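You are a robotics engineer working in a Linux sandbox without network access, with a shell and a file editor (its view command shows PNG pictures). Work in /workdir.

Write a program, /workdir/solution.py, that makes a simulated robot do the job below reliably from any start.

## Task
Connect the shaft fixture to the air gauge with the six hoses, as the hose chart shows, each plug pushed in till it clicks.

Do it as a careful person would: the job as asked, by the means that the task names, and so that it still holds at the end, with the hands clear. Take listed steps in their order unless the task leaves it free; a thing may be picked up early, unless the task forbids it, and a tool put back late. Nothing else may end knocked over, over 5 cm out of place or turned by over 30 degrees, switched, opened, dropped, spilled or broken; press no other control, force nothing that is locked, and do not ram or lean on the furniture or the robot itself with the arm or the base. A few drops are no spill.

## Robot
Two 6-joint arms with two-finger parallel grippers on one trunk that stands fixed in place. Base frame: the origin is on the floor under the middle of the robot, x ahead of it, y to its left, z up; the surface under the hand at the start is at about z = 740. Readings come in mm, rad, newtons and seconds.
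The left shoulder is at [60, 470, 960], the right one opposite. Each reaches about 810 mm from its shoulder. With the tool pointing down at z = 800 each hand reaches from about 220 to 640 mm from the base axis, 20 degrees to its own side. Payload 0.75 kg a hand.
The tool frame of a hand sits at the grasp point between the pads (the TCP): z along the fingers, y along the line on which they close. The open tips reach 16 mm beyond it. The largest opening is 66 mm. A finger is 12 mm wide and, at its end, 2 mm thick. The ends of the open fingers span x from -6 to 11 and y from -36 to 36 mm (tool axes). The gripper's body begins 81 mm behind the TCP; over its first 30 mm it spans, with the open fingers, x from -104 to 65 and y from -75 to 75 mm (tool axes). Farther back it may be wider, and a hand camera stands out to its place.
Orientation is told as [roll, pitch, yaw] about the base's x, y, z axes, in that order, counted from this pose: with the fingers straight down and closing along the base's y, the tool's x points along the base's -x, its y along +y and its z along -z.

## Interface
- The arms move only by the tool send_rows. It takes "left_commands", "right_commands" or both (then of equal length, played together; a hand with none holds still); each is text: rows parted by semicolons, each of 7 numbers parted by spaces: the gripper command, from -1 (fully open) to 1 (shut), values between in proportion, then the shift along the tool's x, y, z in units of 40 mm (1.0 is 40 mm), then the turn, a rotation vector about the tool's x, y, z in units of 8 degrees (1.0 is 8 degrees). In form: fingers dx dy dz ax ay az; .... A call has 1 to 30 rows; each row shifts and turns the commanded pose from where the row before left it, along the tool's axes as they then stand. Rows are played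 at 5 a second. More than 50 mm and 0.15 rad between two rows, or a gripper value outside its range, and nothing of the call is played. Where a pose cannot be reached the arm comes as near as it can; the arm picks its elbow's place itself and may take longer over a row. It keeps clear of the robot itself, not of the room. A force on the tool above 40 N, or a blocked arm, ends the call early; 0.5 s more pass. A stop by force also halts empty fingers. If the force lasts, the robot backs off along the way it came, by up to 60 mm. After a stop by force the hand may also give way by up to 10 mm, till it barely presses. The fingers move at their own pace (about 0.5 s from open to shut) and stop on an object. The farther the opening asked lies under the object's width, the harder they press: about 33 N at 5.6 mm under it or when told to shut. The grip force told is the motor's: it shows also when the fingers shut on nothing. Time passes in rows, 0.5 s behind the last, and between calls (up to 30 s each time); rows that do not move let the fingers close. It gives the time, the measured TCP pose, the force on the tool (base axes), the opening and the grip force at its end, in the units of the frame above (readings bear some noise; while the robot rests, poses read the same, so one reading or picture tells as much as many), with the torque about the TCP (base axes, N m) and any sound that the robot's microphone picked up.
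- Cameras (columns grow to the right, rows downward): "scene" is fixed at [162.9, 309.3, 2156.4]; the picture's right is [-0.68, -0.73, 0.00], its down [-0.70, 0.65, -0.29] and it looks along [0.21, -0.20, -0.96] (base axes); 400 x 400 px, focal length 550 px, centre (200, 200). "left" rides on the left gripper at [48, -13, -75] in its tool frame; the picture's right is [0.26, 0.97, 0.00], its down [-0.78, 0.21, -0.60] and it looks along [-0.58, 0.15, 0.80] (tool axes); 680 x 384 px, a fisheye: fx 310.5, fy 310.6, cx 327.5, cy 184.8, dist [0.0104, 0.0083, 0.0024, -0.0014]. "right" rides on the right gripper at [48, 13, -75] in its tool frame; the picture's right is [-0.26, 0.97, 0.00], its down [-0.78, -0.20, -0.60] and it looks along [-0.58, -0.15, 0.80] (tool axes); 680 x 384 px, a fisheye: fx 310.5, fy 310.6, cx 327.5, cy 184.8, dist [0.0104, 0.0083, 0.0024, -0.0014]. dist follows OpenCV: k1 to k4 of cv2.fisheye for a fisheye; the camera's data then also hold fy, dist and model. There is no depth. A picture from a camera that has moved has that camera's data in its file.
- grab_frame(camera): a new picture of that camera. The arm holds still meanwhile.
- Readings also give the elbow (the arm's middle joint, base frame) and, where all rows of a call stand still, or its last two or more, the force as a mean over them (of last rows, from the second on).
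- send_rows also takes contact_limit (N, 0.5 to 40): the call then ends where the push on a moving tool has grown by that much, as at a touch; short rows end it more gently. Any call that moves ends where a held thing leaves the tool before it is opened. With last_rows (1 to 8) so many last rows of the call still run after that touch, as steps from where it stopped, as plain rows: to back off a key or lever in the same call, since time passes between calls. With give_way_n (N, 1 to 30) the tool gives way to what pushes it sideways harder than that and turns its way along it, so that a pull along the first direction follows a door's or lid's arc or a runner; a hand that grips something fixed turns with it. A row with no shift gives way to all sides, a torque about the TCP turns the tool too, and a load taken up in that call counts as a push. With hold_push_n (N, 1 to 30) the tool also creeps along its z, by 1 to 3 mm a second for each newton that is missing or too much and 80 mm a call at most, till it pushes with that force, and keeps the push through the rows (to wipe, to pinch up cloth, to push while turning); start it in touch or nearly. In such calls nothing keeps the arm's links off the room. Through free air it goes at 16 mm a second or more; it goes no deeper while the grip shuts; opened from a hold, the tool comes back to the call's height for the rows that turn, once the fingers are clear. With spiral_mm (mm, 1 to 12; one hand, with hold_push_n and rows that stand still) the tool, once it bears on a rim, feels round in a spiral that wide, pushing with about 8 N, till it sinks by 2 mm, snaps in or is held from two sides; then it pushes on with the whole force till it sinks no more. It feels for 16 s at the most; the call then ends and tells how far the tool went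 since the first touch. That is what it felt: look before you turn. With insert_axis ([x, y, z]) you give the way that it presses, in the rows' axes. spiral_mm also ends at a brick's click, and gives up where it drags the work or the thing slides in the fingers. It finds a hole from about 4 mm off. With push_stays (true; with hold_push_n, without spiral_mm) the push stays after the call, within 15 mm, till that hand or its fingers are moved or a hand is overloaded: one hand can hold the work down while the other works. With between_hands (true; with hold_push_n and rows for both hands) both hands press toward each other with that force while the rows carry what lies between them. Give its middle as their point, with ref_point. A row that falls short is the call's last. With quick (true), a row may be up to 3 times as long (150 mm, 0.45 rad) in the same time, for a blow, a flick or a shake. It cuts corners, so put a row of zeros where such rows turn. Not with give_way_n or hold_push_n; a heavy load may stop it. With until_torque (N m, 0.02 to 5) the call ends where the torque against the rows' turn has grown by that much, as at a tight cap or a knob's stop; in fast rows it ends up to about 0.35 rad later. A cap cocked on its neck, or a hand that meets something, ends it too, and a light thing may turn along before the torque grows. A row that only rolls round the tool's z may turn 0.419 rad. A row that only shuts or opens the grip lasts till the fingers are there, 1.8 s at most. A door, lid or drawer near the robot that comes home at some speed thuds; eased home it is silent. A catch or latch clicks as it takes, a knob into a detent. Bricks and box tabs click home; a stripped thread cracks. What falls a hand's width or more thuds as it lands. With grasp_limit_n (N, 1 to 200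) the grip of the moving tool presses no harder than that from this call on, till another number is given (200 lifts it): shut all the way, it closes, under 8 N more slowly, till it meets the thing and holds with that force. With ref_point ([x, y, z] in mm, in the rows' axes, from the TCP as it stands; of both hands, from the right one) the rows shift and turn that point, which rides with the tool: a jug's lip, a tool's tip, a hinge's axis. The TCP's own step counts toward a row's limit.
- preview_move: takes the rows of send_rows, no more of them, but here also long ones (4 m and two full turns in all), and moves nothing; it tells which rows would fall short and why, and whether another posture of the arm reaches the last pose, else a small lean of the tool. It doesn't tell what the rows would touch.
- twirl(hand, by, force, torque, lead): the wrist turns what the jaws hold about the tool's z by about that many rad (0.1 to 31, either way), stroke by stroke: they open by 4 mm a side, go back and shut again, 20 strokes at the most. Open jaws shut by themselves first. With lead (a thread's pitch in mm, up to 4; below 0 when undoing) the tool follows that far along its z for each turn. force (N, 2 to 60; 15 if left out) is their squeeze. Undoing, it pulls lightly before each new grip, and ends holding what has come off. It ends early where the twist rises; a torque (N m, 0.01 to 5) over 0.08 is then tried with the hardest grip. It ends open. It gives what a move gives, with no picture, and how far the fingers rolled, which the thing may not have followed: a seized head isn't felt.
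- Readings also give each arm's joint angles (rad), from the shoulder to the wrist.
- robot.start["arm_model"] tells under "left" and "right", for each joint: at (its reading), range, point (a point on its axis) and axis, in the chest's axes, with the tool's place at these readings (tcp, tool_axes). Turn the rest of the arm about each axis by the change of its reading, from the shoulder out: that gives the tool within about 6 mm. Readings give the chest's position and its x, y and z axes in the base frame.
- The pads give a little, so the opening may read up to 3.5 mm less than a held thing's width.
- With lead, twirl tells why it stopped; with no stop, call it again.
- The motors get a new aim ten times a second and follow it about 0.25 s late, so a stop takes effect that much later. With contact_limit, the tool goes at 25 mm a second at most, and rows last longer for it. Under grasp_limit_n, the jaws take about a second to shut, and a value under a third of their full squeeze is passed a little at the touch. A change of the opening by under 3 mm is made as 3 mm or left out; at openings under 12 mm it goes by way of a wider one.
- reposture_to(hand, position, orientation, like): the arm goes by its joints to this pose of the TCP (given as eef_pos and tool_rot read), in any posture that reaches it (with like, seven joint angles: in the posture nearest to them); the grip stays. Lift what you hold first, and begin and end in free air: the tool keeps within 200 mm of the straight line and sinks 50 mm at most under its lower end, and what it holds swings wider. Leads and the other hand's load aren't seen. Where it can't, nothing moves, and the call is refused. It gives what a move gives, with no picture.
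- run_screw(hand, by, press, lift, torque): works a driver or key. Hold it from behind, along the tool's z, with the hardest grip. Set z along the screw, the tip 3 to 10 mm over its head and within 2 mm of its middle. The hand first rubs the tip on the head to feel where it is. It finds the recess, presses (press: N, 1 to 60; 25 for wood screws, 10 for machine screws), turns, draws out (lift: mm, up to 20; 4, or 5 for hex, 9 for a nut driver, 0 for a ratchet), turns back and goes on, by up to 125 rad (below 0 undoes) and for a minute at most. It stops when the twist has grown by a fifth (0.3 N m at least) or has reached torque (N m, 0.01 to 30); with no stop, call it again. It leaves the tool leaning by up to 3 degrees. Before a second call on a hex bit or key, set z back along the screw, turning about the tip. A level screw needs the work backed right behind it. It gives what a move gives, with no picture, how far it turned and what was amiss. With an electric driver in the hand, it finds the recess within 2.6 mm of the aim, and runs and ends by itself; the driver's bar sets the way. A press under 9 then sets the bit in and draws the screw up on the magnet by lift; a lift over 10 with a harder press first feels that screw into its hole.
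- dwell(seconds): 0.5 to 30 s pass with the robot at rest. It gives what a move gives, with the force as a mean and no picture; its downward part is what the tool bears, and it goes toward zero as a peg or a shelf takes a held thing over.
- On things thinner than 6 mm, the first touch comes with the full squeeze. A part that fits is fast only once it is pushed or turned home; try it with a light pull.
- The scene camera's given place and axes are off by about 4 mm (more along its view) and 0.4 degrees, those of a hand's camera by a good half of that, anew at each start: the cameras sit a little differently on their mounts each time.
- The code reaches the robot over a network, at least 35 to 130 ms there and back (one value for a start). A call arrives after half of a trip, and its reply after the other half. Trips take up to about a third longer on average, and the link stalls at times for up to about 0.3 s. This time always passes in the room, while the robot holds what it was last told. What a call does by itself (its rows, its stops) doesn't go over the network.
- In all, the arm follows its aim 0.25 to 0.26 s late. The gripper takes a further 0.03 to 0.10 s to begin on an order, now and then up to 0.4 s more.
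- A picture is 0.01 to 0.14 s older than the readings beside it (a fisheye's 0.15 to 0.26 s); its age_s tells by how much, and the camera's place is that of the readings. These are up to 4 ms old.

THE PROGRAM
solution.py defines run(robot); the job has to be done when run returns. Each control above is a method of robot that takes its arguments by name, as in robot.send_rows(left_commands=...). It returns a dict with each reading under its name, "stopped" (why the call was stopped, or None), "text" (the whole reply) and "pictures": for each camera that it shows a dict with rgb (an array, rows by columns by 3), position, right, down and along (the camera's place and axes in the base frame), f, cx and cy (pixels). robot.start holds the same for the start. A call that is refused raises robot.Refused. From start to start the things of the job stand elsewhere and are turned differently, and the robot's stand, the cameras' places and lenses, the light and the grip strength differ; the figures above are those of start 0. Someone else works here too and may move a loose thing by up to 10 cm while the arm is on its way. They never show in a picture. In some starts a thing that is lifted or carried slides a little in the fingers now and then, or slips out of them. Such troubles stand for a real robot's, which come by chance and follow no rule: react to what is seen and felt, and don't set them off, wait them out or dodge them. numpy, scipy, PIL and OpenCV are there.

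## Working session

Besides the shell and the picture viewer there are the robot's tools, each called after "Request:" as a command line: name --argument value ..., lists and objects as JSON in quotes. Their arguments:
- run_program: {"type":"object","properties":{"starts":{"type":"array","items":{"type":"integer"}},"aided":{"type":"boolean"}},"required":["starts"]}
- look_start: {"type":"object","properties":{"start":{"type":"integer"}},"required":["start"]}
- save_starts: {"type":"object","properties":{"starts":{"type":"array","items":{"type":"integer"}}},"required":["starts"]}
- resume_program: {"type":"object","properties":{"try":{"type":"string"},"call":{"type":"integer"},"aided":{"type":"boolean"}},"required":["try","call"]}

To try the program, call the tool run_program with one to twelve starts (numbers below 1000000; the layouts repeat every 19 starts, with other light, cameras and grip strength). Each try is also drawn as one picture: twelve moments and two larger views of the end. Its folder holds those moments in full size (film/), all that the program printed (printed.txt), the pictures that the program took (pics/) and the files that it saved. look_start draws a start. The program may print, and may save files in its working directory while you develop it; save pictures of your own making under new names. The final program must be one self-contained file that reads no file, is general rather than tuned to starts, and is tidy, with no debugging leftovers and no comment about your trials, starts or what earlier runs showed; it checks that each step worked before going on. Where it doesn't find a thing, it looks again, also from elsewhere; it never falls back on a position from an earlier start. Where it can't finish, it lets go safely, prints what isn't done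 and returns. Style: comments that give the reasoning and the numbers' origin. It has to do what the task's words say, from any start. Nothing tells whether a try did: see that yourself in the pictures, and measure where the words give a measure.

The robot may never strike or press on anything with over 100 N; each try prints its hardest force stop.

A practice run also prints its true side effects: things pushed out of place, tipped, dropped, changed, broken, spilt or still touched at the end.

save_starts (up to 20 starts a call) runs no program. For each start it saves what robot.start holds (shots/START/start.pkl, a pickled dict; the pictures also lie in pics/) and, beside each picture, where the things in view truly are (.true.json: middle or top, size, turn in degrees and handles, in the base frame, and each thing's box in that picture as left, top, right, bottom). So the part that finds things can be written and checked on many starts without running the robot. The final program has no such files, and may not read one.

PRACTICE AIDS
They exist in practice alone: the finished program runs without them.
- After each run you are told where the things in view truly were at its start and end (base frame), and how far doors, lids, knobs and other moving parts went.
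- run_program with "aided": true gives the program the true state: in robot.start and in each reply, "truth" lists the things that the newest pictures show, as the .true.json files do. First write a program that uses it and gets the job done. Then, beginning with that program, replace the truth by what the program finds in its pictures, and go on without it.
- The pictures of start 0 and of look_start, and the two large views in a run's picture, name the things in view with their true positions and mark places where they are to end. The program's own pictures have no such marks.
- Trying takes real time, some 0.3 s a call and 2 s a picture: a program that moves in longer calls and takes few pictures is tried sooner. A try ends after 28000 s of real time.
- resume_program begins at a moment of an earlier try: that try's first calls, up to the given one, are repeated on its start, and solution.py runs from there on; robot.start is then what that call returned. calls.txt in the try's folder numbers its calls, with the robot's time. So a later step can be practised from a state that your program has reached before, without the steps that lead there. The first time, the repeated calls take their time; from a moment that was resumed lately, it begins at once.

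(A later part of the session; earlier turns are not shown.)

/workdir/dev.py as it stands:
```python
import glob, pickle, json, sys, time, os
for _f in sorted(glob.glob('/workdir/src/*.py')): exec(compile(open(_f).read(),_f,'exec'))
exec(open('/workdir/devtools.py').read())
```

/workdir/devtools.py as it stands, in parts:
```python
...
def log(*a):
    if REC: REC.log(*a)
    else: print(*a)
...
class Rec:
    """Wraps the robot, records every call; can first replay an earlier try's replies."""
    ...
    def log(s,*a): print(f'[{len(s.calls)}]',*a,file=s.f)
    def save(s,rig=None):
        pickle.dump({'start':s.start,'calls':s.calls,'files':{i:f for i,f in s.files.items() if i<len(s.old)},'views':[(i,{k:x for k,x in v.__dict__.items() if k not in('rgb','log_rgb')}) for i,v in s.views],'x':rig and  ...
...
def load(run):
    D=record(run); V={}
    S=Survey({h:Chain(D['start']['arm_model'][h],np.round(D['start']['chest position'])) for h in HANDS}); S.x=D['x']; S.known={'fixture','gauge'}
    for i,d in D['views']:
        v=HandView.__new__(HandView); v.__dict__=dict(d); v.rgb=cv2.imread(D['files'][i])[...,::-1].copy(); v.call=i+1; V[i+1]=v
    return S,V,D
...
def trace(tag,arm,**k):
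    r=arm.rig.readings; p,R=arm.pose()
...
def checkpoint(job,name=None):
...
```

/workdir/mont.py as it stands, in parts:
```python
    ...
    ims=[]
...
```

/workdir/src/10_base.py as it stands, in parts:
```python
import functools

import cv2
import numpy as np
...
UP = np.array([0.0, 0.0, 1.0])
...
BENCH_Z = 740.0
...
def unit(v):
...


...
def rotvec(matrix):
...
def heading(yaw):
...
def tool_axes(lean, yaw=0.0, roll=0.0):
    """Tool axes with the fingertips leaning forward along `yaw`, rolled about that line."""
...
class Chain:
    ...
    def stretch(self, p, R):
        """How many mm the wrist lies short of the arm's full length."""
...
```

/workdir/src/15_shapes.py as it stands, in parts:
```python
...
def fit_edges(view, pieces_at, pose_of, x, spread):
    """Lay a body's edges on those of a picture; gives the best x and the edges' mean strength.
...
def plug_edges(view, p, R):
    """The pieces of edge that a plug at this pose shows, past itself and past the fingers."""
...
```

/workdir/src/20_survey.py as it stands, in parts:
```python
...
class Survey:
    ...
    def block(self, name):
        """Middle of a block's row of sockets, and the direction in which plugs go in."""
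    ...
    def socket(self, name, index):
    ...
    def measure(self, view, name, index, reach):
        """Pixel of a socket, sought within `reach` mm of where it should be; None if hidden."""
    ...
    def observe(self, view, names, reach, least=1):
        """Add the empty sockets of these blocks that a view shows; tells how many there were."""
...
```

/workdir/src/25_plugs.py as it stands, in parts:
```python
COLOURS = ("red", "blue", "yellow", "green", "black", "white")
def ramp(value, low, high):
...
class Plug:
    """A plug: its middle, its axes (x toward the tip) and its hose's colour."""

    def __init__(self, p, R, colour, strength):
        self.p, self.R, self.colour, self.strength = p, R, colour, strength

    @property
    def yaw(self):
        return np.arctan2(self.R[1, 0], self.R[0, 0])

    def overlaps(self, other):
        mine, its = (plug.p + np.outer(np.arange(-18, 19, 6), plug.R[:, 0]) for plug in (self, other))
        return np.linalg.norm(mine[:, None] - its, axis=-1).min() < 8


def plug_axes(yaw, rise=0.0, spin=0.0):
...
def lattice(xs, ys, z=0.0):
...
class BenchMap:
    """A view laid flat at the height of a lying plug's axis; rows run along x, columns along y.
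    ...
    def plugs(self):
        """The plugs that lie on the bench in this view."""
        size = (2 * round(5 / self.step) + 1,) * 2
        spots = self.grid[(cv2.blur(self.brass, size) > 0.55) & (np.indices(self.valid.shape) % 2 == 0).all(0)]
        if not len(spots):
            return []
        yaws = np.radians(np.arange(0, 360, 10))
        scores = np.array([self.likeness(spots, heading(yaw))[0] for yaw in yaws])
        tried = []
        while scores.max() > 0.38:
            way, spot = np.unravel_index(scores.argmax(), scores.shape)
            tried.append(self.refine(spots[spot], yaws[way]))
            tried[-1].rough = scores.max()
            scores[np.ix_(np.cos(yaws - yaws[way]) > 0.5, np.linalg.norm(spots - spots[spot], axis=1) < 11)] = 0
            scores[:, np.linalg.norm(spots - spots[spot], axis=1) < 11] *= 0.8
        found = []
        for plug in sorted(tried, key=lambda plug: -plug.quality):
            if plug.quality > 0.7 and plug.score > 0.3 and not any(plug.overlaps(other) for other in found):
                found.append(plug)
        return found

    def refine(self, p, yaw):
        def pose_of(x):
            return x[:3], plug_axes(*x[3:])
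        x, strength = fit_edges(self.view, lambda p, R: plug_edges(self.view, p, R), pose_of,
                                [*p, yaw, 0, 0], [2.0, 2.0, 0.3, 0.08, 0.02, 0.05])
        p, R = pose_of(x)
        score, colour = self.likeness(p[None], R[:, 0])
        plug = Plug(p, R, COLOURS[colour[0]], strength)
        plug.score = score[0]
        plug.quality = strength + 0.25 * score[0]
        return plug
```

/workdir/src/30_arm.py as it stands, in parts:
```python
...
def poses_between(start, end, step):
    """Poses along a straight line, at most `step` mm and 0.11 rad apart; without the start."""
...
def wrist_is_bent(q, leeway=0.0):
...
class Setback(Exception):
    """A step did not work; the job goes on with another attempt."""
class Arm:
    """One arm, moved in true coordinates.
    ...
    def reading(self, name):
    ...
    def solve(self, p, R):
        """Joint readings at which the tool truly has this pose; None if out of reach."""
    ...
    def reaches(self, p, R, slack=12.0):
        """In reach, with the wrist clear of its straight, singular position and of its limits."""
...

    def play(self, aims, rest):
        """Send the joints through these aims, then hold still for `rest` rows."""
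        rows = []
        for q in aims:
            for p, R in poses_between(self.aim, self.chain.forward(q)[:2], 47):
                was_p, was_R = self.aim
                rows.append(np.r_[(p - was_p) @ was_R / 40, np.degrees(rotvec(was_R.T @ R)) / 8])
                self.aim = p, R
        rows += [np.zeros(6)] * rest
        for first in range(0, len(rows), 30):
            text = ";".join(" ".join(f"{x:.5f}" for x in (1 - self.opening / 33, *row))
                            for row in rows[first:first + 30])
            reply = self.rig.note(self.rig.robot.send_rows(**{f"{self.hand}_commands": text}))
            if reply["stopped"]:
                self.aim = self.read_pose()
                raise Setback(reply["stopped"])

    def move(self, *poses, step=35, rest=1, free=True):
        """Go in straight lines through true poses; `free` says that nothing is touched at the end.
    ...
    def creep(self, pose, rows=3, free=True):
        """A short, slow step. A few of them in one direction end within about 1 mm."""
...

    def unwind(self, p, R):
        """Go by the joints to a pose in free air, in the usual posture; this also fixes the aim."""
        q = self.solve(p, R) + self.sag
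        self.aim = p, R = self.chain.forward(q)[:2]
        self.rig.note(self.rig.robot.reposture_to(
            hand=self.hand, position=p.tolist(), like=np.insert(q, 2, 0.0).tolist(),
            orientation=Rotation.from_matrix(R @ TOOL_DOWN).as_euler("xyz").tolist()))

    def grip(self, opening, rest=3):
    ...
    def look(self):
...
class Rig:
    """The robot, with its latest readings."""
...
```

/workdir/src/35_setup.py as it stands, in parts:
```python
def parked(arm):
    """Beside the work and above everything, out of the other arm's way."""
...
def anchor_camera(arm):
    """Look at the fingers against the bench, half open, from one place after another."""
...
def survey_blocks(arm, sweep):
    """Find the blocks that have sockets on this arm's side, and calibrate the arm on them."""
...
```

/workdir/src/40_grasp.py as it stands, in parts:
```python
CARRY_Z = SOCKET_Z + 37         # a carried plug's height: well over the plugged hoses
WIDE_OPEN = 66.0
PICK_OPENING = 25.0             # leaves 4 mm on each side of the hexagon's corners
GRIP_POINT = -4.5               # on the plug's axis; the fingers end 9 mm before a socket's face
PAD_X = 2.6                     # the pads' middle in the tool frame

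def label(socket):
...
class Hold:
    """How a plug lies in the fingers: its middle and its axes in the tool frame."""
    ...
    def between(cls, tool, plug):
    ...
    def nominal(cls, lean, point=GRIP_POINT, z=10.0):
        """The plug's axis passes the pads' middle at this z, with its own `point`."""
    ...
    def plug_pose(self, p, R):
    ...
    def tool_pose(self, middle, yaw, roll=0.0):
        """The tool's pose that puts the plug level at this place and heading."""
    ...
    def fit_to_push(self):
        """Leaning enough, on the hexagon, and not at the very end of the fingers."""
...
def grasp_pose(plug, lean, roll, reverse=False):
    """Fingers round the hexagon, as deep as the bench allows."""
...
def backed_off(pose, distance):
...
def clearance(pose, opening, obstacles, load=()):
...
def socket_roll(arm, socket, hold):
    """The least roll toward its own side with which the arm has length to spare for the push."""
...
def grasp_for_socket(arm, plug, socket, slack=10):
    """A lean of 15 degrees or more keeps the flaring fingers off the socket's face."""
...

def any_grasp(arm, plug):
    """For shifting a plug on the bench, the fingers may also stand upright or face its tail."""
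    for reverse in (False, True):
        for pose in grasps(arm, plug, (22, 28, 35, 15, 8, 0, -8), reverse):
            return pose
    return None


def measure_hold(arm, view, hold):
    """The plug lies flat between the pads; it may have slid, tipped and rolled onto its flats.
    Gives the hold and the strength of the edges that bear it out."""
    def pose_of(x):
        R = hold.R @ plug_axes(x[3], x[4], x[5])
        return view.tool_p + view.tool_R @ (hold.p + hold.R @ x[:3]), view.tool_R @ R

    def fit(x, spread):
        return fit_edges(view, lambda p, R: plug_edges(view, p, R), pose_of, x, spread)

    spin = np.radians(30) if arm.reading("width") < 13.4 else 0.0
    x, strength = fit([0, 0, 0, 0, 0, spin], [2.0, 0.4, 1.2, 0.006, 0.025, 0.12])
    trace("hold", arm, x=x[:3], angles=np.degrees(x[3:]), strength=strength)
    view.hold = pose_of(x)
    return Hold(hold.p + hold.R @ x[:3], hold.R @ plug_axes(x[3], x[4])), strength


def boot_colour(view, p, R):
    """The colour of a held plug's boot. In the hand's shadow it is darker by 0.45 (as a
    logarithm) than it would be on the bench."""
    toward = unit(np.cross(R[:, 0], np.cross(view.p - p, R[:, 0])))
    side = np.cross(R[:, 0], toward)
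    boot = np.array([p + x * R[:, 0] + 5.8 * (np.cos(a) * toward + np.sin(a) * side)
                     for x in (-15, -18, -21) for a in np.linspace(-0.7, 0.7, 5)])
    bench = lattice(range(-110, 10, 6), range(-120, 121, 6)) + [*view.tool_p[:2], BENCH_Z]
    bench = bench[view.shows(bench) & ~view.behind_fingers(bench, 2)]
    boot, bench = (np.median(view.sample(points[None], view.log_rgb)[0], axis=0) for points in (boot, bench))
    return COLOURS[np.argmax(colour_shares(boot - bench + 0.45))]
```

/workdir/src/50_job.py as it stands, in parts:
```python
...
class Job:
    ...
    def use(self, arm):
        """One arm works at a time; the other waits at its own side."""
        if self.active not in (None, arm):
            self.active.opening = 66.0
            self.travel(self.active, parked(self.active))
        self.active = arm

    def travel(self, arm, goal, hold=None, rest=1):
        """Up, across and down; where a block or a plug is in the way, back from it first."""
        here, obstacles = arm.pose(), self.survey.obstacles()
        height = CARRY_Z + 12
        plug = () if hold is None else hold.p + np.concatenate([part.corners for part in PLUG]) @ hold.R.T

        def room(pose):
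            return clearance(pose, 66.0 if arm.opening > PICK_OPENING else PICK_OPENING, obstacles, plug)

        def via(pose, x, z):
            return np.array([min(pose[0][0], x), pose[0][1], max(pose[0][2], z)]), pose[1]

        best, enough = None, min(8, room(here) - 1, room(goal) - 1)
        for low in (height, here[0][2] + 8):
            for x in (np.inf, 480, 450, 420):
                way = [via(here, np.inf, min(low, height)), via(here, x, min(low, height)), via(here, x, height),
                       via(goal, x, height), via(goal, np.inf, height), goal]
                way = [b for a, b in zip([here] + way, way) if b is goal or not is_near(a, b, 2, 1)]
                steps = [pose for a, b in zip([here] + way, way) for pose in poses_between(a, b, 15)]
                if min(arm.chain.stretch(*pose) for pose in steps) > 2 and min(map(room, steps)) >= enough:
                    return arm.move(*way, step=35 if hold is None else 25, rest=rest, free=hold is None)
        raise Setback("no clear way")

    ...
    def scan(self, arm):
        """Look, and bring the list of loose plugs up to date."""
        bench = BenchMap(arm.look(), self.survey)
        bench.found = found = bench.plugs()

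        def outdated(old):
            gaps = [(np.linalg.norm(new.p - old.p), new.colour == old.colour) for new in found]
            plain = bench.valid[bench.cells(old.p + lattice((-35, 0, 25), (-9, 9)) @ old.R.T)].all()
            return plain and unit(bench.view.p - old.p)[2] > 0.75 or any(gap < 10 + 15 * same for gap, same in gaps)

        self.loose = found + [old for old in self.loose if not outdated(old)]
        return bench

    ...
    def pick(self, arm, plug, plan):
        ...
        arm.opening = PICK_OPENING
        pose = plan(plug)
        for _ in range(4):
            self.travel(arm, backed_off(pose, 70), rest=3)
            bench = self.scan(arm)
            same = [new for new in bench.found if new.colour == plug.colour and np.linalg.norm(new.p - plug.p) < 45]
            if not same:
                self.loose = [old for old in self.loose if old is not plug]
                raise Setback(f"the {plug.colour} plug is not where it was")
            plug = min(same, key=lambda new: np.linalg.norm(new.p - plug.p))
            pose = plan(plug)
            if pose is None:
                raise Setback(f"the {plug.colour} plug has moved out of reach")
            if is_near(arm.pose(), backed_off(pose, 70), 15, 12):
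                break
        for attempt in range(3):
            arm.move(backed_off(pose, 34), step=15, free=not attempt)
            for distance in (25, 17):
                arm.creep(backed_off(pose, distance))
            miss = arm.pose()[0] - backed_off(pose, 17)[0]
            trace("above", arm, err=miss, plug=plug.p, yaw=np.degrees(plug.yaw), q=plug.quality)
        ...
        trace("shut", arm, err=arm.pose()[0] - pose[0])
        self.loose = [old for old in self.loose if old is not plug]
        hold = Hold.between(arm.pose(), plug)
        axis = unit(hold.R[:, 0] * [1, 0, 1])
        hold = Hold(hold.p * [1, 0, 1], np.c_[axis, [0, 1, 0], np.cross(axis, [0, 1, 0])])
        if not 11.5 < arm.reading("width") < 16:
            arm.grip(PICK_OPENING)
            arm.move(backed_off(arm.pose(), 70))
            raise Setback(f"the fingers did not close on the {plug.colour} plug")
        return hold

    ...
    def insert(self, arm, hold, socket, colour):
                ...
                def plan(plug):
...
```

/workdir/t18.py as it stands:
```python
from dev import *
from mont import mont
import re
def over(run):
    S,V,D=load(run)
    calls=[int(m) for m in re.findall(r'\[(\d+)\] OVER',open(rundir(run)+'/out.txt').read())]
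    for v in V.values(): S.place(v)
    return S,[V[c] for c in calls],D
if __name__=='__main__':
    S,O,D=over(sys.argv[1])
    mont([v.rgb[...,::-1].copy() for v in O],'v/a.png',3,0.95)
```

```bash
cd /workdir && python - <<'E'
import re
p='src/30_arm.py'; s=open(p).read()
s=s.replace('''    def play(self, aims, rest):''','''    def turns_back(self, p, R):
        """Whether the wrist gets from this pose to pointing ahead without passing its limit.
        Pointing ahead, its two rolls add up to the waist's angle."""
        q = self.solve(p, R)
        return abs(q[3] + q[5] - q[0]) < 2.8

    def play(self, aims, rest):''')
open(p,'w').write(s)

p='src/25_plugs.py'; s=open(p).read()
s=s.replace('''    """A plug: its middle, its axes (x toward the tip) and its hose's colour."""

    def __init__(self, p, R, colour, strength):
        self.p, self.R, self.colour, self.strength = p, R, colour, strength
''','''    """A plug: its middle, its axes (x toward the tip), its hose's colour, and how well the
    picture's edges and colours bore it out."""

    def __init__(self, p, R, colour, strength=0.0, likeness=0.0):
        self.p, self.R, self.colour = p, R, colour
        self.strength, self.likeness, self.quality = strength, likeness, strength + likeness / 4
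        self.fresh = True       # seen since anything was last moved
''')
s=s.replace("            tried[-1].rough = scores.max()\n","")
s=s.replace("plug.score > 0.3","plug.likeness > 0.3")
s=s.replace('''        plug = Plug(p, R, COLOURS[colour[0]], strength)
        plug.score = score[0]
        plug.quality = strength + 0.25 * score[0]
        return plug''','''        return Plug(p, R, COLOURS[colour[0]], strength, score[0])

    def shows_plainly(self, plug):
        """From well above, and with nothing of the robot or the blocks in between."""
        outline = plug.p + lattice((-35, 0, 25), (-9, 9)) @ plug.R.T
        return unit(self.view.p - plug.p)[2] > 0.75 and self.valid[self.cells(outline)].all()

    def clutter(self, p, R, points):
        """The share of these points of a plug's frame that isn't bare bench; hidden ones count a little."""
        cells = self.cells(p + points @ R.T)
        return np.maximum(self.thing[cells], 0.3 * ~self.valid[cells]).mean()''')
open(p,'w').write(s)

p='src/40_grasp.py'; s=open(p).read()
a=s.index('def measure_hold'); b=s.index('def boot_colour')
s=s[:a]+'''def measure_hold(arm, view, hold):
    """The plug lies flat between the pads; it may have slid, tipped and rolled onto its flats.
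    Gives the hold and the strength of the edges that bear it out."""
    def pose_of(x):
        R = hold.R @ plug_axes(x[3], x[4], x[5])
        return view.tool_p + view.tool_R @ (hold.p + hold.R @ x[:3]), view.tool_R @ R

    def fit(along=0.0, up=0.0, rise=0.0):
        spin = np.radians(30) if arm.reading("width") < 13.4 else 0.0
        return fit_edges(view, lambda p, R: plug_edges(view, p, R), pose_of,
                         [along, 0, up, 0, rise, spin], [2.0, 0.4, 1.2, 0.006, 0.025, 0.12])

    x, strength = fit()
    if strength < 0.66:
        others = [fit(along, up, rise) for along in (-5, 0, 5) for up in (0, -3) for rise in (-0.12, 0, 0.12)]
        trace("wide", arm, strength=strength, x=x[:3], angles=np.degrees(x[3:]))
        x, strength = max([(x, strength + 0.02), *others], key=lambda other: other[1])
    trace("hold", arm, x=x[:3], angles=np.degrees(x[3:]), strength=strength)
    view.hold = pose_of(x)
    return Hold(hold.p + hold.R @ x[:3], hold.R @ plug_axes(x[3], x[4])), strength


'''+s[b:]
open(p,'w').write(s)
E
cat > src/45_insert.py <<'E'
class Insertion:
    """A held plug on its way into a socket. Places are those of the plug's tip, told from the
    socket's mouth as (depth, left, up)."""
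    STANDOFF = -26.0
    SEATED = PLUG_TIP - PLUG_SHOULDER
    # A call ends as blocked where the waist trails by 0.13 rad.
    WAIST_TORQUE = 1000 * 0.108 * Arm.STIFFNESS[0]

    def __init__(self, arm, hold, socket):
        self.arm, self.hold, self.socket, self.survey = arm, hold, socket, arm.rig.survey
        self.roll = socket_roll(arm, socket, hold) or 0.0
        self.offset = np.zeros(2)
        self.lift = 0.0

    def frame(self):
        inward = self.survey.block(self.socket[0])[1]
        return self.survey.socket(*self.socket), np.array([inward, np.cross(UP, inward), UP])

    def pose(self, depth, aside=0.0):
        mouth, axes = self.frame()
        middle = mouth + np.r_[depth - PLUG_TIP, self.offset + [aside, 0]] @ axes
        return self.hold.tool_pose(middle, np.arctan2(axes[0, 1], axes[0, 0]), self.roll)

    def standoff(self):
        """A little toward the camera's side, from where the plug doesn't hide its socket."""
        return self.pose(self.STANDOFF, 5 * np.sign(self.arm.mount[0][1]))

    def tip(self):
        (mouth, axes), (p, R) = self.frame(), self.hold.plug_pose(*self.arm.pose())
        return axes @ (p + PLUG_TIP * R[:, 0] - mouth)

    def inspect(self):
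        """From the standoff the camera has both the plug and its socket in view. Gives the
        plug's colour."""
        view = self.arm.look()
        seen = self.survey.observe(view, [self.socket[0]], 3)
        self.hold, strength = measure_hold(self.arm, view, self.hold)
        trace("inspect", self.arm, seen=seen, tip=self.tip())
        if strength < 0.55 or not self.hold.fit_to_push():
            raise Setback("the plug sits badly in the fingers")
        return boot_colour(view, *self.hold.plug_pose(view.tool_p, view.tool_R))

    def line_up(self):
        """Creep up to 3 mm before the mouth; where that ends too far aside, take a new run-up."""
        for attempt in range(4):
            self.arm.creep(self.pose(-20), free=not attempt)
            for depth in (-15, -9, -3):
                self.arm.creep(self.pose(depth))
            trace("lined", self.arm, tip=self.tip(), off=self.offset)
            if np.linalg.norm(self.tip()[1:] - self.offset) < 1.3:
                break
        return self.tip()[1:]

    def probe(self):
        """Tells whether the nipple goes in. In the bore it sinks by 4 mm or more under 7 N,
        and by 7 mm or more under 13 N; on the rim only the pads give."""
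        self.arm.creep(self.pose(2.5), rows=3, free=False)
        trace("poked", self.arm, tip=self.tip())
        self.lift = 0.0
        for force, least in ((4, -9), (7, 2.8), (10, 4.0), (13, 5.5)):
            self.press(force)
            if self.tip()[0] < least:
                return False
        return True

    def enter(self):
        """Get the nipple into the bore, whose chamfer catches it within about 1.8 mm. Each miss
        rules out a patch of the face; the next try aims at the likeliest place that is left."""
        places = lattice(*[np.arange(-5, 5.1, 0.5)] * 2)[:, :2]
        nearness = np.exp(-((places[:, None] - places) ** 2).sum(-1) / (2 * 1.3 ** 2))
        belief = nearness[len(places) // 2].copy()
        for _ in range(6):
            self.offset = places[np.argmax(nearness @ belief)]
            tried = self.line_up()
            if self.probe():
                return
            belief *= 0.1 + ramp(np.linalg.norm(places - tried, axis=1), 1.2, 2.4)
            self.withdraw()
            self.inspect()
        raise Setback(f"the plug does not enter socket {label(self.socket)}")

    def withdraw(self):
        self.arm.move(self.pose(-8), self.standoff(), step=8, rest=3, free=False)

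    def press(self, force, shake=True):
        """Push along the socket's axis; tells whether the arm could have pushed harder.

        Where the push asks too much of the soft waist, it turns toward the line from the
        shoulder, and the bore takes the sideways part. A pushed plug tends to ride up (by about
        a ninth of the force) and to buckle in the fingers, so its height is steered back."""
        mouth, axes = self.frame()
        levers = np.cross(mouth - self.arm.chain.shoulder, axes)[:, 2]
        torque = levers[0] * force
        side = (np.clip(torque, -self.WAIST_TORQUE, self.WAIST_TORQUE) - torque) / levers[1]
        depth, _, height = self.tip()
        height = np.clip(height - self.offset[1], -2.5, 2.5) * (force > 7)
        self.lift = np.clip(self.lift - 0.15 * height, -2, 2) * (force > 7)
        lift = self.lift - 0.11 * force - 0.6 * height
        self.arm.press(self.pose(depth + np.sign(force)), mouth, [force, side, lift] @ axes, shake)
        trace("push", self.arm, F=force, side=side, lift=lift, tip=self.tip())
        return np.hypot(force, side) < 32

    def push_home(self, forces):
        """Push ever harder, until the click, until the plug slides in the fingers or until the
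        robot's limit of 40 N comes near; then ease off."""
        clicks = self.arm.rig.clicks
        for force in forces:
            if not self.press(force) or self.arm.rig.clicks > clicks or self.tip()[0] > self.SEATED + 3.5:
                break
        self.press(0, shake=False)


def plug_depth(view, survey, socket):
    """How deep a plug is in its socket, and the strength of the edges that bear this out."""
    mouth, inward = survey.socket(*socket), survey.block(socket[0])[1]

    def pose_of(x):
        R = plug_axes(np.arctan2(inward[1], inward[0]))
        return mouth + R @ [x[0] - PLUG_TIP, x[1], x[2]], R @ plug_axes(0, 0, x[3])

    def outside(p, R):
        pieces = plug_edges(view, p, R)
        return pieces[pieces[..., 0].mean(1) < PLUG_SHOULDER - 0.1]

    fits = [fit_edges(view, outside, pose_of, [depth, 0, 0, spin], [2.0, 0.7, 0.3, 0.15])
            for depth in (14, 9) for spin in (0, np.radians(30))]
    x, strength = max(fits, key=lambda fit: fit[1])
    return x[0], strength
E
python - <<'E'
import sys; sys.path.insert(0,'/workdir')
from dev import *
S,V,D=load('019_start23')
class R0: start=D['start']
rig=Rig(R0)
for h,arm in rig.arms.items():
    for yaw in (0,60,120,170,-60,-120,-170):
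        q=arm.solve(np.array([350,arm.side*200,760.]),tool_axes(np.radians(15),np.radians(yaw)))
        print(h[0],yaw,None if q is None else q.round(2),None if q is None else round(q[3]+q[5]-q[0],2),end=' | ')
    print()
E
```

```text
l 0 [ 0.85  0.47  2.06 -0.44  0.47  1.23] -0.06 | l 60 [ 0.87  0.58  1.85 -0.33  0.84  2.16] 0.95 | l 120 [ 0.78  0.66  1.68 -0.08  1.06  2.92] 2.06 | l 170 [ 0.69  0.64  1.71  0.15  1.02 -2.72] -3.26 | l -60 [ 0.71  0.45  2.12  0.26  0.34 -0.58] -1.02 | l -120 [ 0.62  0.53  1.95  0.42  0.68 -1.8 ] -2.01 | l -170 [ 0.65  0.62  1.76  0.24  0.95 -2.47] -2.89 | 
r 0 [ 0.85  0.47  2.06 -0.44  0.47  1.23] -0.06 | r 60 [ 0.71  0.45  2.12  0.26  0.34 -0.58] -1.02 | r 120 [ 0.62  0.53  1.95  0.42  0.68 -1.8 ] -2.01 | r 170 [ 0.65  0.62  1.76  0.24  0.95 -2.47] -2.89 | r -60 [ 0.87  0.58  1.85 -0.33  0.84  2.16] 0.95 | r -120 [ 0.78  0.66  1.68 -0.08  1.06  2.92] 2.06 | r -170 [ 0.69  0.64  1.71  0.15  1.02 -2.72] -3.26 | 
```

```bash
cd /workdir && git init -q . 2>/dev/null; rm -rf .git; mkdir -p old && mv src/50_job.py old/50_job_v1.py && cat > src/50_handling.py <<'E'
def is_near(a, b, mm, degrees):
    return np.linalg.norm(a[0] - b[0]) < mm and np.linalg.norm(rotvec(a[1].T @ b[1])) < np.radians(degrees)


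class Handling:
    """Finding plugs, picking them up, putting them down and plugging them in."""
    LOOK_BACK = 75.0        # from this far before a grasp, the camera sees the plug clear of the fingers

    def __init__(self, rig):
        self.rig, self.survey, self.arms = rig, rig.survey, list(rig.arms.values())
        self.active = None      # the arm at work
        self.hold = None        # how it holds a plug, if it does
        self.loose = []         # the plugs on the bench, as last seen
        self.haunts = {}        # colour -> where such a plug was last missed or lost
        self.clicked = set()    # sockets
        self.doubted = set()    # sockets for which a plug was refused for its colour
        self.looks = 0

    # ---- getting about

    def use(self, arm):
        """One arm works at a time; the other waits at its own side."""
        if self.active not in (None, arm):
            self.active.opening = WIDE_OPEN
            self.travel(parked(self.active))
        self.active = arm

    def travel(self, goal, rest=1):
        """Up, across and down; where a block or a plug is in the way, back from it first."""
        arm, hold, obstacles = self.active, self.hold, self.survey.obstacles()
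        here = arm.pose()
        load = () if hold is None else hold.p + np.concatenate([part.corners for part in PLUG]) @ hold.R.T

        def room(pose):
            return clearance(pose, max(arm.opening, PICK_OPENING), obstacles, load)

        def via(pose, x, z):
            return np.array([min(pose[0][0], x), pose[0][1], max(pose[0][2], z)]), pose[1]

        enough = min(8, room(here) - 1, room(goal) - 1)
        for low in (CARRY_Z, min(CARRY_Z, here[0][2] + 8)):
            for x in (np.inf, 480, 450, 420, 380):
                way = [via(here, np.inf, low), via(here, x, low), via(here, x, CARRY_Z),
                       via(goal, x, CARRY_Z), via(goal, np.inf, CARRY_Z), goal]
                way = [b for a, b in zip([here] + way, way) if b is goal or not is_near(a, b, 2, 1)]
                steps = [pose for a, b in zip([here] + way, way) for pose in poses_between(a, b, 15)]
                if min(arm.chain.stretch(*pose) for pose in steps) > 2 and min(map(room, steps)) >= enough:
                    return arm.move(*way, step=35 if hold is None else 22, rest=rest, free=hold is None)
        raise Setback("there is no clear way")

    def takers(self, socket):
        """The arms that can push a plug into this socket, the one that does it more easily first."""
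        rolls = {arm: socket_roll(arm, socket, Hold.nominal(25)) for arm in self.arms if socket[0] in arm.blocks}
        return sorted((arm for arm in rolls if rolls[arm] is not None), key=lambda arm: (abs(rolls[arm]), arm.side))

    # ---- finding plugs

    def scan(self):
        """Look, and bring the list of loose plugs up to date."""
        bench = BenchMap(self.active.look(), self.survey)
        found, unseen = bench.plugs(), []
        for old in self.loose:
            if any(np.linalg.norm(new.p - old.p) < 10 + 15 * (new.colour == old.colour) for new in found):
                continue
            if not bench.shows_plainly(old):
                unseen.append(old)
                continue
            # A hose that lies across a plug spoils its colours, but leaves most of its edges.
            again = bench.refine(old.p, old.yaw)
            if again.strength > 0.6 and np.linalg.norm(again.p - old.p) < 6:
                again.colour = old.colour
                found.append(again)
            else:
                self.haunts[old.colour] = old.p
        self.loose = found + unseen
        log("scan", [(P.colour[:3], *P.p[:2].round().astype(int).tolist(), round(np.degrees(P.yaw)), round(float(P.quality), 2)) for P in found])
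        return bench, found

    def look_at(self, place, height=190):
        """Look down on a place, or as near to it as an arm gets; each time from a little
        elsewhere, so that no finger or glare hides the same spot twice."""
        if self.active.side * place[1] < -45:
            self.use(next(arm for arm in self.arms if arm is not self.active))
        arm, self.looks = self.active, self.looks + 1
        p = np.array([place[0] - 45, place[1], BENCH_Z + height]) + [10, 20, 0] * heading(2.4 * self.looks)
        inward = unit([300, arm.side * 250, p[2]] - p)
        for pose in [(p + back * inward, tool_axes(0.0)) for back in range(0, 300, 10)]:
            if arm.reaches(*pose) and clearance(pose, WIDE_OPEN, self.survey.obstacles()) > 15:
                break
        arm.opening = WIDE_OPEN
        self.travel(pose, rest=3)
        return self.scan()[0]

    def known(self, colour, count):
        return sorted((plug for plug in self.loose if plug.colour == colour),
                      key=lambda plug: (not plug.fresh, -plug.quality))[:count]

    def search(self, colour, count):
        """A fresh sight of so many loose plugs of a colour: first where they were, then ever
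        farther from there."""
        places = [plug.p for plug in self.known(colour, count) if not plug.fresh]
        if colour in self.haunts:
            places += [self.haunts[colour]] * 2
        last = places[0] if places else self.active.pose()[0]
        sweep = np.r_[lattice((460, 340), range(-390, 400, 130)), lattice((560,), (-420, 250)), lattice((240,), (-200, 0, 200))]
        for place in places + sorted(sweep, key=lambda place: np.linalg.norm((place - last)[:2])):
            if sum(plug.fresh for plug in self.known(colour, count)) == count:
                break
            self.look_at(place)
        return self.known(colour, count)

    def disturb(self):
        for plug in self.loose:
            plug.fresh = False

    # ---- picking up and putting down

    def approach(self, plug, plan):
        """Go before a plug and look again till the hand stands right for it as it now lies."""
        arm, pose = self.active, plan(plug)
        arm.opening = WIDE_OPEN
        for _ in range(4):
            self.travel(backed_off(pose, self.LOOK_BACK), rest=3)
            bench, found = self.scan()
            same = [new for new in found if new.colour == plug.colour and np.linalg.norm(new.p - plug.p) < 40]
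            if not same:
                self.haunts[plug.colour] = plug.p
                self.loose = [old for old in self.loose if old is not plug]
                raise Setback(f"the {plug.colour} plug is not where it was")
            plug = min(same, key=lambda new: np.linalg.norm(new.p - plug.p))
            pose = plan(plug)
            if pose is None:
                raise Setback(f"the {plug.colour} plug has moved out of reach")
            if is_near(arm.pose(), backed_off(pose, self.LOOK_BACK), 15, 12):
                break
        return bench, plug, pose

    def pick(self, arm, plug, plan):
        """Take a plug off the bench; plan(plug) gives the grasp. The fingers come down shut and
        open just over the plug, which sweeps aside hoses that hang there. Beside a hose that lies
        against the plug they open less, so as to land between the two."""
        self.use(arm)
        bench, plug, pose = self.approach(plug, plan)
        crowded = max(bench.clutter(plug.p, plug.R, lattice(range(-12, 4, 3), side * np.array([12, 14, 16])))
                      for side in (-1, 1)) > 0.35
        arm.grip(2.0, rest=2)
        for attempt in range(3):
            arm.move(backed_off(pose, 39), step=15, free=not attempt)
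            for distance in (30, 22):
                arm.creep(backed_off(pose, distance))
            trace("above", arm, err=arm.pose()[0] - backed_off(pose, 22)[0], plug=plug.p, yaw=np.degrees(plug.yaw), q=plug.quality, crowded=int(crowded))
            if is_near(arm.pose(), backed_off(pose, 22), 2.0 - 0.5 * crowded, 3):
                break
        arm.grip(19.0 if crowded else PICK_OPENING)
        self.disturb()
        self.haunts[plug.colour] = plug.p
        arm.creep(backed_off(pose, -1.0), rows=6, free=False)
        trace("down", arm, err=arm.pose()[0] - pose[0])
        if arm.pose()[0][2] > pose[0][2] + 2:
            arm.press(pose, pose[0], -4 * UP)
            arm.press(pose, pose[0], 0 * UP, shake=False)
            trace("pressed", arm, err=arm.pose()[0] - pose[0])
        before = Hold.between(arm.pose(), plug)
        arm.grip(0.0, rest=5)
        trace("shut", arm, err=arm.pose()[0] - pose[0])
        self.loose = [old for old in self.loose if old is not plug]
        if not self.has_plug():
            raise Setback(f"the fingers did not close on the {plug.colour} plug")
        # Shutting turns and shifts the plug till it lies flat in the middle between the pads.
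        after = Hold.between(arm.pose(), plug)
        axis = unit(after.R[:, 0] * [1, 0, 1])
        self.hold = Hold((before.p + after.p) / 2 * [1, 0, 1], np.c_[axis, [0, 1, 0], np.cross(axis, [0, 1, 0])])

    def has_plug(self):
        """A hexagon reads 12.8 mm across its flats and 14.6 across its corners."""
        return self.active.opening == 0 and 11.5 < self.active.reading("width") < 16

    def spots(self, bench, wish, tail_y):
        """Places and headings for a plug round a wished place, the barest first. A stiff hose
        lets a plug lie still only if that points a little away from the hose's other end."""
        around, spots = lattice(range(-40, 36, 5), range(-25, 26, 5)), []
        for p in lattice(*[range(-100, 101, 10)] * 2) + [*wish[:2], BENCH_Z + PLUG_RADIUS]:
            for twist in np.radians([0, 15, -15, 30, -30, 60, -60, 90, -90]):
                yaw = np.clip(0.0015 * (p[1] - tail_y), -0.4, 0.4) + twist
                cost = 60 * bench.clutter(p, plug_axes(yaw), around) + 2 * abs(twist) + np.linalg.norm((p - wish)[:2]) / 50
                spots.append((cost, p, yaw))
        return [spot[1:] for spot in sorted(spots, key=lambda spot: spot[0])]

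    def can_put(self, arm, hold, p, yaw):
        pose = hold.tool_pose(p, yaw)
        return all(arm.reaches(*pose) for pose in (pose, backed_off(pose, self.LOOK_BACK))) and arm.turns_back(*pose) \
            and clearance(pose, WIDE_OPEN, self.survey.obstacles(), [hold.p + PLUG_TIP * hold.R[:, 0]]) > 8

    def put_down(self, p, yaw, colour):
        """The fingers open wide: the hose swings the plug round, which would wedge it in a narrow gap."""
        arm, pose = self.active, self.hold.tool_pose(p, yaw)
        self.haunts[colour] = p
        self.travel((pose[0] + 15 * UP, pose[1]))
        arm.move((pose[0] - 1.0 * UP, pose[1]), step=8, free=False)
        trace("put", arm, err=arm.pose()[0] - pose[0], at=p, yaw=np.degrees(yaw))
        self.let_go(55.0)
        self.scan()

    def let_go(self, opening):
        arm, self.hold = self.active, None
        arm.grip(opening, rest=4)
        arm.move(backed_off(arm.pose(), 45), step=15, rest=0, free=False)
        arm.opening = WIDE_OPEN
        arm.move(backed_off(arm.pose(), self.LOOK_BACK - 40), step=20, rest=3)
        self.disturb()

    # ---- plugging in

    def insert(self, socket, colour):
        """Plug in what the hand holds. Held by its hexagon, a plug slides from about 27 N on."""
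        way = Insertion(self.active, self.hold, socket)
        self.travel(way.standoff(), rest=3)
        self.haunts[colour] = self.survey.socket(*socket) - [70, 0, 0]
        clicks = self.rig.clicks
        try:
            seen = way.inspect()
            log("colour", seen, colour)
            if seen != colour and socket not in self.doubted:
                self.doubted.add(socket)
                raise Setback(f"the plug in the hand does not look {colour}")
            way.enter()
            way.push_home((17, 20, 23, 25, 27, 29), slide=3.5)
        except Setback as trouble:
            log("note", trouble)
            if self.has_plug() and way.tip()[0] < 5:
                self.hold = way.hold
                way.withdraw()
                raise
        self.survey.filled[socket] = colour
        if self.rig.clicks > clicks:
            self.clicked.add(socket)
        trace("done" if socket in self.clicked else "NOCLICK", self.active, socket=label(socket))
        self.let_go(PICK_OPENING)

    def seat(self, arm, socket, depth):
        """Push a plug home by its boot, where the fingers bear on a cone and can't slide off."""
        self.use(arm)
        way, clicks = Insertion(arm, Hold.nominal(25, point=-25, z=8), socket), self.rig.clicks
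        arm.opening = 22.0
        self.travel(backed_off(way.pose(depth - 5), 36), rest=2)
        for back in (24, 12, 0):
            arm.creep(backed_off(way.pose(depth - 5), back), free=back > 12)
        arm.creep(way.pose(depth), free=False)
        arm.grip(0.0, rest=5)
        trace("boot", arm, tip=way.tip())
        try:
            if 6.5 < arm.reading("width") < 13:
                way.push_home((9, 15, 20, 24, 27, 30, 32, 34), slide=12)
        finally:
            if self.rig.clicks > clicks:
                self.clicked.add(socket)
            trace("done" if socket in self.clicked else "NOCLICK", arm, socket=label(socket))
            self.let_go(22.0)

    def depth_in(self, socket):
        """Look at a socket, from either side if need be: how deep its plug is in. Gives 0 if it
        is empty, and None if hoses hide it."""
        takers = self.takers(socket)
        self.use(self.active if self.active in takers else takers[0])
        arm, (mouth, inward) = self.active, (self.survey.socket(*socket), self.survey.block(socket[0])[1])
        arm.opening = WIDE_OPEN
        for back, aside in ((95, 13), (75, 35), (75, -5)):
            pose = mouth - back * inward + [0, arm.side * aside, 75], tool_axes(0.0)
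            if not arm.reaches(*pose):
                pose = pose[0], tool_axes(np.radians(12))
            self.travel(pose, rest=3)
            view = arm.look()
            if self.survey.measure(view, *socket, 3) is not None:
                return 0.0
            depth, strength = plug_depth(view, self.survey, socket)
            trace("depth", arm, socket=label(socket), depth=depth, strength=strength)
            if strength > 0.6:
                return depth
        return None

    def recover(self, colour):
        """After a setback: put down what the hand still holds, and get it clear."""
        arm = self.active
        if self.hold is not None and self.has_plug():
            here = self.hold.plug_pose(*arm.pose())[0]
            wish = np.array([min(here[0], 440), here[1], 0])
            try:
                for p, yaw in self.spots(self.last_bench, wish, wish[1]):
                    if self.can_put(arm, self.hold, p, yaw):
                        return self.put_down(p, yaw, colour)
            except Setback as trouble:
                log("SETBACK in recover", trouble)
        if self.hold is not None:
            self.haunts[colour] = arm.pose()[0]
        self.hold = None
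        self.disturb()
        if arm.opening < WIDE_OPEN:
            arm.grip(max(arm.opening, PICK_OPENING if arm.pose()[0][2] > BENCH_Z + 35 else 45.0))
        p, R = arm.pose()
        if p[2] < CARRY_Z:
            arm.back_off((CARRY_Z - p[2]) / max(-R[2, 2], 0.5))
        arm.opening = WIDE_OPEN
        if not wrist_is_bent(arm.q, 0.1) or not arm.turns_back(*arm.pose()):
            arm.back_off(60)
            arm.unwind(*parked(arm))
E
cat > src/60_job.py <<'E'
HOSE_LENGTH = 450.0     # from boot to boot, measured in the pictures


def left_and_right(plugs):
    """A hose's ends as they lie when one looks along its plugs."""
    ahead = unit(plugs[0].R[:, 0] + plugs[1].R[:, 0] + [0.3, 0, 0])
    return sorted(plugs, key=lambda plug: np.cross(plug.p, ahead)[2])


class Job(Handling):
    """What to do in which order."""

    def __init__(self, robot):
        super().__init__(Rig(robot))
        self.chart = {}         # colour -> its socket on the fixture and on the gauge
        self.effort = dict.fromkeys(COLOURS, 0)

    def prepare(self):
        for arm in self.arms:
            arm.unwind(*parked(arm))
        for arm in self.arms:
            self.use(arm)
            anchor_camera(arm)
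            survey_blocks(arm, ((330, 200, 860), (330, 40, 860)))
            for x, y in ((400, 330), (430, 200), (380, 40)):
                self.travel((np.array([x, arm.side * y, 980.0]), tool_axes(0.0)), rest=3)
                self.scan()
        self.chart = {c: (("fixture", i), ("gauge", n - 1)) for i, (c, n) in enumerate(zip(COLOURS, (2, 1, 4, 3, 6, 5)))}

    def empty(self, colour):
        return [socket for socket in self.chart[colour] if socket not in self.survey.filled]

    # ---- the order of the hoses

    def future_loop(self, colour):
        """Points along the V in which a hose will lie once both its ends are plugged in."""
        straight = 34.0
        a, b = (self.survey.socket(*socket) for socket in self.chart[colour])
        inward = self.survey.block("fixture")[1]
        a, b = a - 36 * inward, b - 36 * inward
        sag = np.sqrt(max(0.0, (HOSE_LENGTH / 2 - straight) ** 2 - np.linalg.norm(a - b) ** 2 / 4))
        corners = np.array([a, a - straight * inward, (a + b) / 2 - (straight + sag) * inward, b - straight * inward, b])
        return np.linspace(corners[:-1], corners[1:], 20).reshape(-1, 3)

    def needed_places(self, colour):
        """Where the fingers will have to go down for this hose."""
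        plugs = self.known(colour, len(self.empty(colour)))
        places = [plug.p for plug in plugs]
        ends = zip(left_and_right(plugs) if len(plugs) == 2 else plugs, self.empty(colour))
        if not all(any(grasp_for_socket(arm, plug, socket) for arm in self.takers(socket)) for plug, socket in ends):
            places.append(RELAY_PLACE)
        return places

    def next_hose(self, colours):
        """The first of the order in which plugged hoses cover the least of what is still to be
        gripped; other things equal, the hoses that lie nearest to their sockets come first."""
        loops = {colour: self.future_loop(colour) for colour in colours}
        places = {colour: self.needed_places(colour) for colour in colours}

        def gap(place, colour):
            return np.linalg.norm((loops[colour] - place)[:, :2], axis=1).min()

        far = {colour: max([abs(place[1] - loops[colour][:, 1].mean()) for place in places[colour]], default=1e3)
               for colour in colours}
        cost = {(first, later): sum(ramp(-gap(place, first), -50, -15) for place in places[later])
                + 0.3 * ramp(far[first] - far[later], 0, 200)
                for first, later in itertools.permutations(colours, 2)}
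        order = min(itertools.permutations(colours), key=lambda order: sum(map(cost.get, itertools.combinations(order, 2))))
        log("note", "order", [c[:3] for c in order], round(sum(map(cost.get, itertools.combinations(order, 2))), 1))
        return order[0]

    # ---- one hose

    def next_end(self, colour, plugs):
        """Which plug goes into which socket next. The hoses are stiff and bent to a U, and curl
        up over their neighbours unless the left end goes to the left socket. One that lies wholly
        beyond its sockets can't be dragged in that way, though, without burying its other end."""
        empty = self.empty(colour)
        if len(plugs) < 2:
            return plugs[0], min(empty, key=lambda socket: np.linalg.norm(self.survey.socket(*socket) - plugs[0].p))
        left, right = left_and_right(plugs)
        left_socket, right_socket = sorted(empty, key=lambda socket: -self.survey.socket(*socket)[1])
        left_y, right_y = self.survey.socket(*left_socket)[1], self.survey.socket(*right_socket)[1]
        if left.p[1] < right_y - 60:
            return left, right_socket
        one_arm = set(self.takers(left_socket)) & set(self.takers(right_socket))
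        nearer = abs(right.p[1] - right_y) < abs(left.p[1] - left_y)
        if right.p[1] > left_y + 20 or (one_arm and nearer and left.p[1] > right_y + 10):
            return right, right_socket
        return left, left_socket

    def advance(self, colour):
        """Plug in one end of a hose, or else lay it where the arm for its socket can take it."""
        plugs = self.search(colour, len(self.empty(colour)))
        if not plugs:
            raise Setback(f"no {colour} plug is in sight")
        plug, socket = self.next_end(colour, plugs)
        log("note", label(socket), plug.p[:2].round().astype(int).tolist(), round(np.degrees(plug.yaw)))
        for arm in self.takers(socket):
            if grasp_for_socket(arm, plug, socket, slack=14):
                self.pick(arm, plug, lambda plug: grasp_for_socket(arm, plug, socket))
                return self.insert(socket, colour)
        others = [other.p for other in plugs if other is not plug]
        others += [self.survey.socket(*other) for other in self.chart[colour] if other in self.survey.filled]
        self.relay(plug, socket, others[0][1] if others else plug.p[1])

    def relay(self, plug, socket, tail_y):
        takers = self.takers(socket)
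        givers = sorted(self.arms, key=lambda arm: (arm not in takers, -arm.side * plug.p[1]))
        giver = next((arm for arm in givers if any_grasp(arm, plug, slack=14)), None)
        if giver is None or not takers:
            raise Setback(f"the {plug.colour} plug is out of reach")
        wish = RELAY_PLACE - [0, 15 * giver.side, 0]
        if giver in takers:
            wish[1] = giver.side * np.clip(giver.side * plug.p[1], 40, 350)
        self.use(giver)
        bench = self.look_at(wish)
        hold = Hold.between(any_grasp(giver, plug), plug)

        def suits(arm, p, yaw):
            """With room for the plug to swing and to slide back when it is let go."""
            near = [Plug(p + [0, shift * giver.side, 0], plug_axes(yaw + swing), plug.colour)
                    for shift, swing in ((20, 0), (0, 0.4), (0, -0.4))]
            return all(any(arm.reaches(*grasp_pose(other, lean, 0)) for lean in (0.44, 0.56)) for other in near) \
                and grasp_for_socket(arm, Plug(p, plug_axes(yaw), plug.colour), socket, slack=20)

        for p, yaw in self.spots(bench, wish, tail_y):
            if giver.reaches(*hold.tool_pose(p, yaw)) and any(suits(arm, p, yaw) for arm in takers) \
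                    and self.can_put(giver, hold, p, yaw):
                self.pick(giver, plug, lambda plug: any_grasp(giver, plug))
                return self.put_down(p, yaw, plug.colour)
        raise Setback(f"there is no place to hand over the {plug.colour} plug")

    def secure(self, socket):
        """Make sure of a plugged socket: it has clicked, and the plug isn't seen to stand out.
        An unclicked plug rests 4 mm short."""
        for attempt in range(4):
            depth = self.depth_in(socket)
            if depth == 0:
                self.haunts[self.survey.filled.pop(socket)] = self.survey.socket(*socket) - [70, 0, 0]
                self.clicked.discard(socket)
                raise Setback(f"socket {label(socket)} is empty")
            if socket in self.clicked and (depth is None or depth > Insertion.SEATED - 2.5 or attempt):
                return
            if attempt < 3:
                takers = self.takers(socket)
                self.seat(takers[attempt % len(takers)], socket, min(depth or 10, 12))
        raise Setback(f"the plug in socket {label(socket)} does not click")

    def attempt(self, colour, step, *arguments):
        try:
            step(*arguments)
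            return True
        except Setback as trouble:
            log("SETBACK", trouble)
            try:
                self.recover(colour)
            except Setback as trouble:
                log("SETBACK in recovery", trouble)
            return False

    def connect(self, colour, tries):
        for _ in range(tries):
            empty = self.empty(colour)
            if not empty:
                return
            log("=====", colour)
            checkpoint(self)
            self.attempt(colour, self.advance, colour)
            for socket in empty:
                if socket in self.survey.filled:
                    self.attempt(colour, self.secure, socket)

    def work(self):
        todo = [colour for colour in self.chart if self.empty(colour)]
        while todo:
            colour = self.next_hose(todo)
            self.connect(colour, 9)
            todo.remove(colour)
        log("=====", "check")
        checkpoint(self)
        for socket, colour in sorted(self.survey.filled.items()):
            self.attempt(colour, self.secure, socket)
E
python - <<'E'
p='/workdir/src/10_base.py'; s=open(p).read(); s=s.replace("import functools\n","import functools\nimport itertools\n"); open(p,'w').write(s)
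p='/workdir/src/40_grasp.py'; s=open(p).read()
s=s.replace("def any_grasp(arm, plug):","def any_grasp(arm, plug, slack=10):").replace("(22, 28, 35, 15, 8, 0, -8), reverse):","(22, 28, 35, 15, 8, 0, -8), reverse, slack):")
s=s.replace("PAD_X = 2.6 ","RELAY_PLACE = np.array([440.0, 0.0, BENCH_Z + PLUG_RADIUS])     # both arms reach it\nPAD_X = 2.6 ")
open(p,'w').write(s)
p='/workdir/src/45_insert.py'; s=open(p).read()
s=s.replace("def push_home(self, forces):","def push_home(self, forces, slide):").replace("self.SEATED + 3.5","self.SEATED + slide").replace("until the plug slides in the fingers or until the\n        robot's limit","until the plug has slid so far in the fingers or\n        until the robot's limit")
open(p,'w').write(s)
p='/workdir/src/30_arm.py'; s=open(p).read()
s=s.replace('''    def unwind(self, p, R):''','''    def back_off(self, distance):
        """Straight back along the fingers, in whatever posture the arm is."""
        self.send([np.r_[0, 0, -distance / 5 / 40, 0, 0, 0]] * 5 + [np.zeros(6)])
        self.aim = self.aim[0] - distance * self.aim[1][:, 2], self.aim[1]

    def unwind(self, p, R):''')
s=s.replace('''        rows += [np.zeros(6)] * rest
        for first''','''        self.send(rows + [np.zeros(6)] * rest)

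    def send(self, rows):
        for first''')
open(p,'w').write(s)
p='/workdir/src/50_handling.py'; s=open(p).read()
s=s.replace("        self.loose = found + unseen\n","        self.loose = found + unseen\n        self.benches = [bench] + self.benches[:2]\n")
s=s.replace("        self.looks = 0\n","        self.benches = []       # the latest views of the bench\n        self.looks = 0\n")
s=s.replace("self.spots(self.last_bench, wish, wish[1])","self.spots(self.benches[0], wish, wish[1])")
open(p,'w').write(s)
E
grep -n "def checkpoint" -A8 devtools.py | head -3
```

```text
71:def checkpoint(job,name=None):
72-    if REC is None or REC.r is None and name is None: return
73-    robot=job.rig.robot; job.rig.robot=None; rd=job.rig.readings; job.rig.readings=_strip(rd)
```

```bash
cd /workdir && python - <<'E'
p='/workdir/src/50_handling.py'; s=open(p).read()
s=s.replace("        self.benches = [bench] + self.benches[:2]\n","")
s=s.replace("        self.benches = []       # the latest views of the bench\n","")
s=s.replace("        self.loose = []  ","        self.origin = None      # where it took that plug, and its view of the bench there\n        self.loose = []  ")
s=s.replace('''            here = self.hold.plug_pose(*arm.pose())[0]
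            wish = np.array([min(here[0], 440), here[1], 0])
            try:
                for p, yaw in self.spots(self.benches[0], wish, wish[1]):''','''            place, bench = self.origin
            try:
                for p, yaw in self.spots(bench, place, place[1]):''')
s=s.replace("        arm.grip(2.0, rest=2)\n","        self.origin = plug.p, bench\n        arm.grip(2.0, rest=2)\n")
open(p,'w').write(s)
p='/workdir/devtools.py'; s=open(p).read()
s=s.replace("    robot=job.rig.robot; job.rig.robot=None;","    job.origin=None\n    robot=job.rig.robot; job.rig.robot=None;")
open(p,'w').write(s)
E
cat > flow.py <<'E'
import sys; sys.path.insert(0,'/workdir')
from dev import *
def run(robot):
    robot=Rec(robot); job=Job(robot); rig=job.rig
    try:
        job.prepare()
        log('=====','start'); checkpoint(job)
        job.work()
        job.use(job.arms[0]); job.use(job.arms[1]); job.use(job.arms[0])
    except Exception: log(traceback.format_exc())
    finally: robot.save(rig); print(len(rig.survey.filled),len(job.clicked))
E
cp flow.py solution.py
cat > t40.py <<'E'
# offline: planning on the overview scans of earlier runs
from dev import *
from t18 import over
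import glob
for d in sorted(glob.glob('runs/012*')+glob.glob('runs/013*'))[:int(sys.argv[1])]:
    run=d.split('/')[-1]
    S,O,D=over(run)
    class R0: start=D['start']
    job=Job(R0); job.survey.x=S.x; job.survey.known=S.known
    job.arms[0].blocks=['fixture']; job.arms[1].blocks=['fixture','gauge']
    job.chart={c: (("fixture", i), ("gauge", n - 1)) for i, (c, n) in enumerate(zip(COLOURS, (2, 1, 4, 3, 6, 5)))}
    class A:
        def look(s): return s.v
    a=A(); job.active=a; import dev; L=dev.log; dev.log=lambda *a:None
    t=time.time()
    for v in O:
        if v.tool_R[2,2]<-0.98: a.v=v; job.scan()
    dev.log=L; print(run,len(job.loose),round(time.time()-t),end=' ')
    t=time.time(); job.next_hose(list(COLOURS))
    out=[]
    for c in COLOURS:
        P=job.known(c,2)
        if P:
            plug,s=job.next_end(c,P); out.append(f"{c[:3]}{[int(p.p[1]) for p in P]}:{int(plug.p[1])}>{label(s)}")
    print('   ',' '.join(out),round(time.time()-t,1))
print({label(s):[a.hand[0] for a in job.takers(s)] for c in job.chart.values() for s in c})
E
python t40.py 6
```

```text
012_start20 11 5 note order ['whi', 'bla', 'red', 'blu', 'yel', 'gre'] 3.8
    red[79, 23]:79>A blu[-214, -159]:-159>B yel[212, 268]:212>4 gre[-426]:-426>3 bla[-61, -116]:-61>E whi[-289, -241]:-289>5 0.1
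012_start21 11 4 note order ['red', 'blu', 'bla', 'whi', 'yel', 'gre'] 2.7
    red[48, 105]:105>A blu[-118, -172]:-118>B yel[219, 275]:219>4 gre[-431]:-431>3 bla[-66, -16]:-16>E whi[-282, -327]:-282>F 0.1
012_start22 12 5 note order ['red', 'blu', 'whi', 'bla', 'yel', 'gre'] 2.5
    red[82, 27]:82>A blu[-149, -197]:-149>B yel[211, 257]:211>4 gre[-373, -429]:-373>3 bla[-66, -11]:-11>E whi[-276, -330]:-276>F 0.1
012_start23 11 4 note order ['red', 'blu', 'whi', 'yel', 'bla', 'gre'] 4.0
    red[93, 46]:93>A blu[-173, -124]:-124>B yel[186, 234]:186>4 gre[-434]:-434>3 bla[-63, -119]:-63>E whi[-242, -295]:-295>5 0.1
013_start24 12 5 note order ['blu', 'whi', 'red', 'bla', 'yel', 'gre'] 1.8
    red[226, 171]:171>2 blu[-116, -155]:-116>B yel[134, 188]:134>4 gre[-442, -387]:-387>3 bla[8, 66]:8>6 whi[-236, -284]:-284>5 0.1
013_start25 12 5 note order ['whi', 'blu', 'red', 'bla', 'yel', 'gre'] 2.0
    red[79, 134]:134>A blu[-200, -150]:-150>B yel[235, 273]:235>4 gre[-409, -462]:-409>3 bla[-28, 24]:24>E whi[-279, -328]:-279>F 0.1
{'A': ['l'], '2': ['r'], 'B': ['l'], '1': ['r'], 'C': ['l'], '4': ['r'], 'D': ['l', 'r'], '3': ['r'], 'E': ['r', 'l'], '6': ['r'], 'F': ['r'], '5': ['r']}
```

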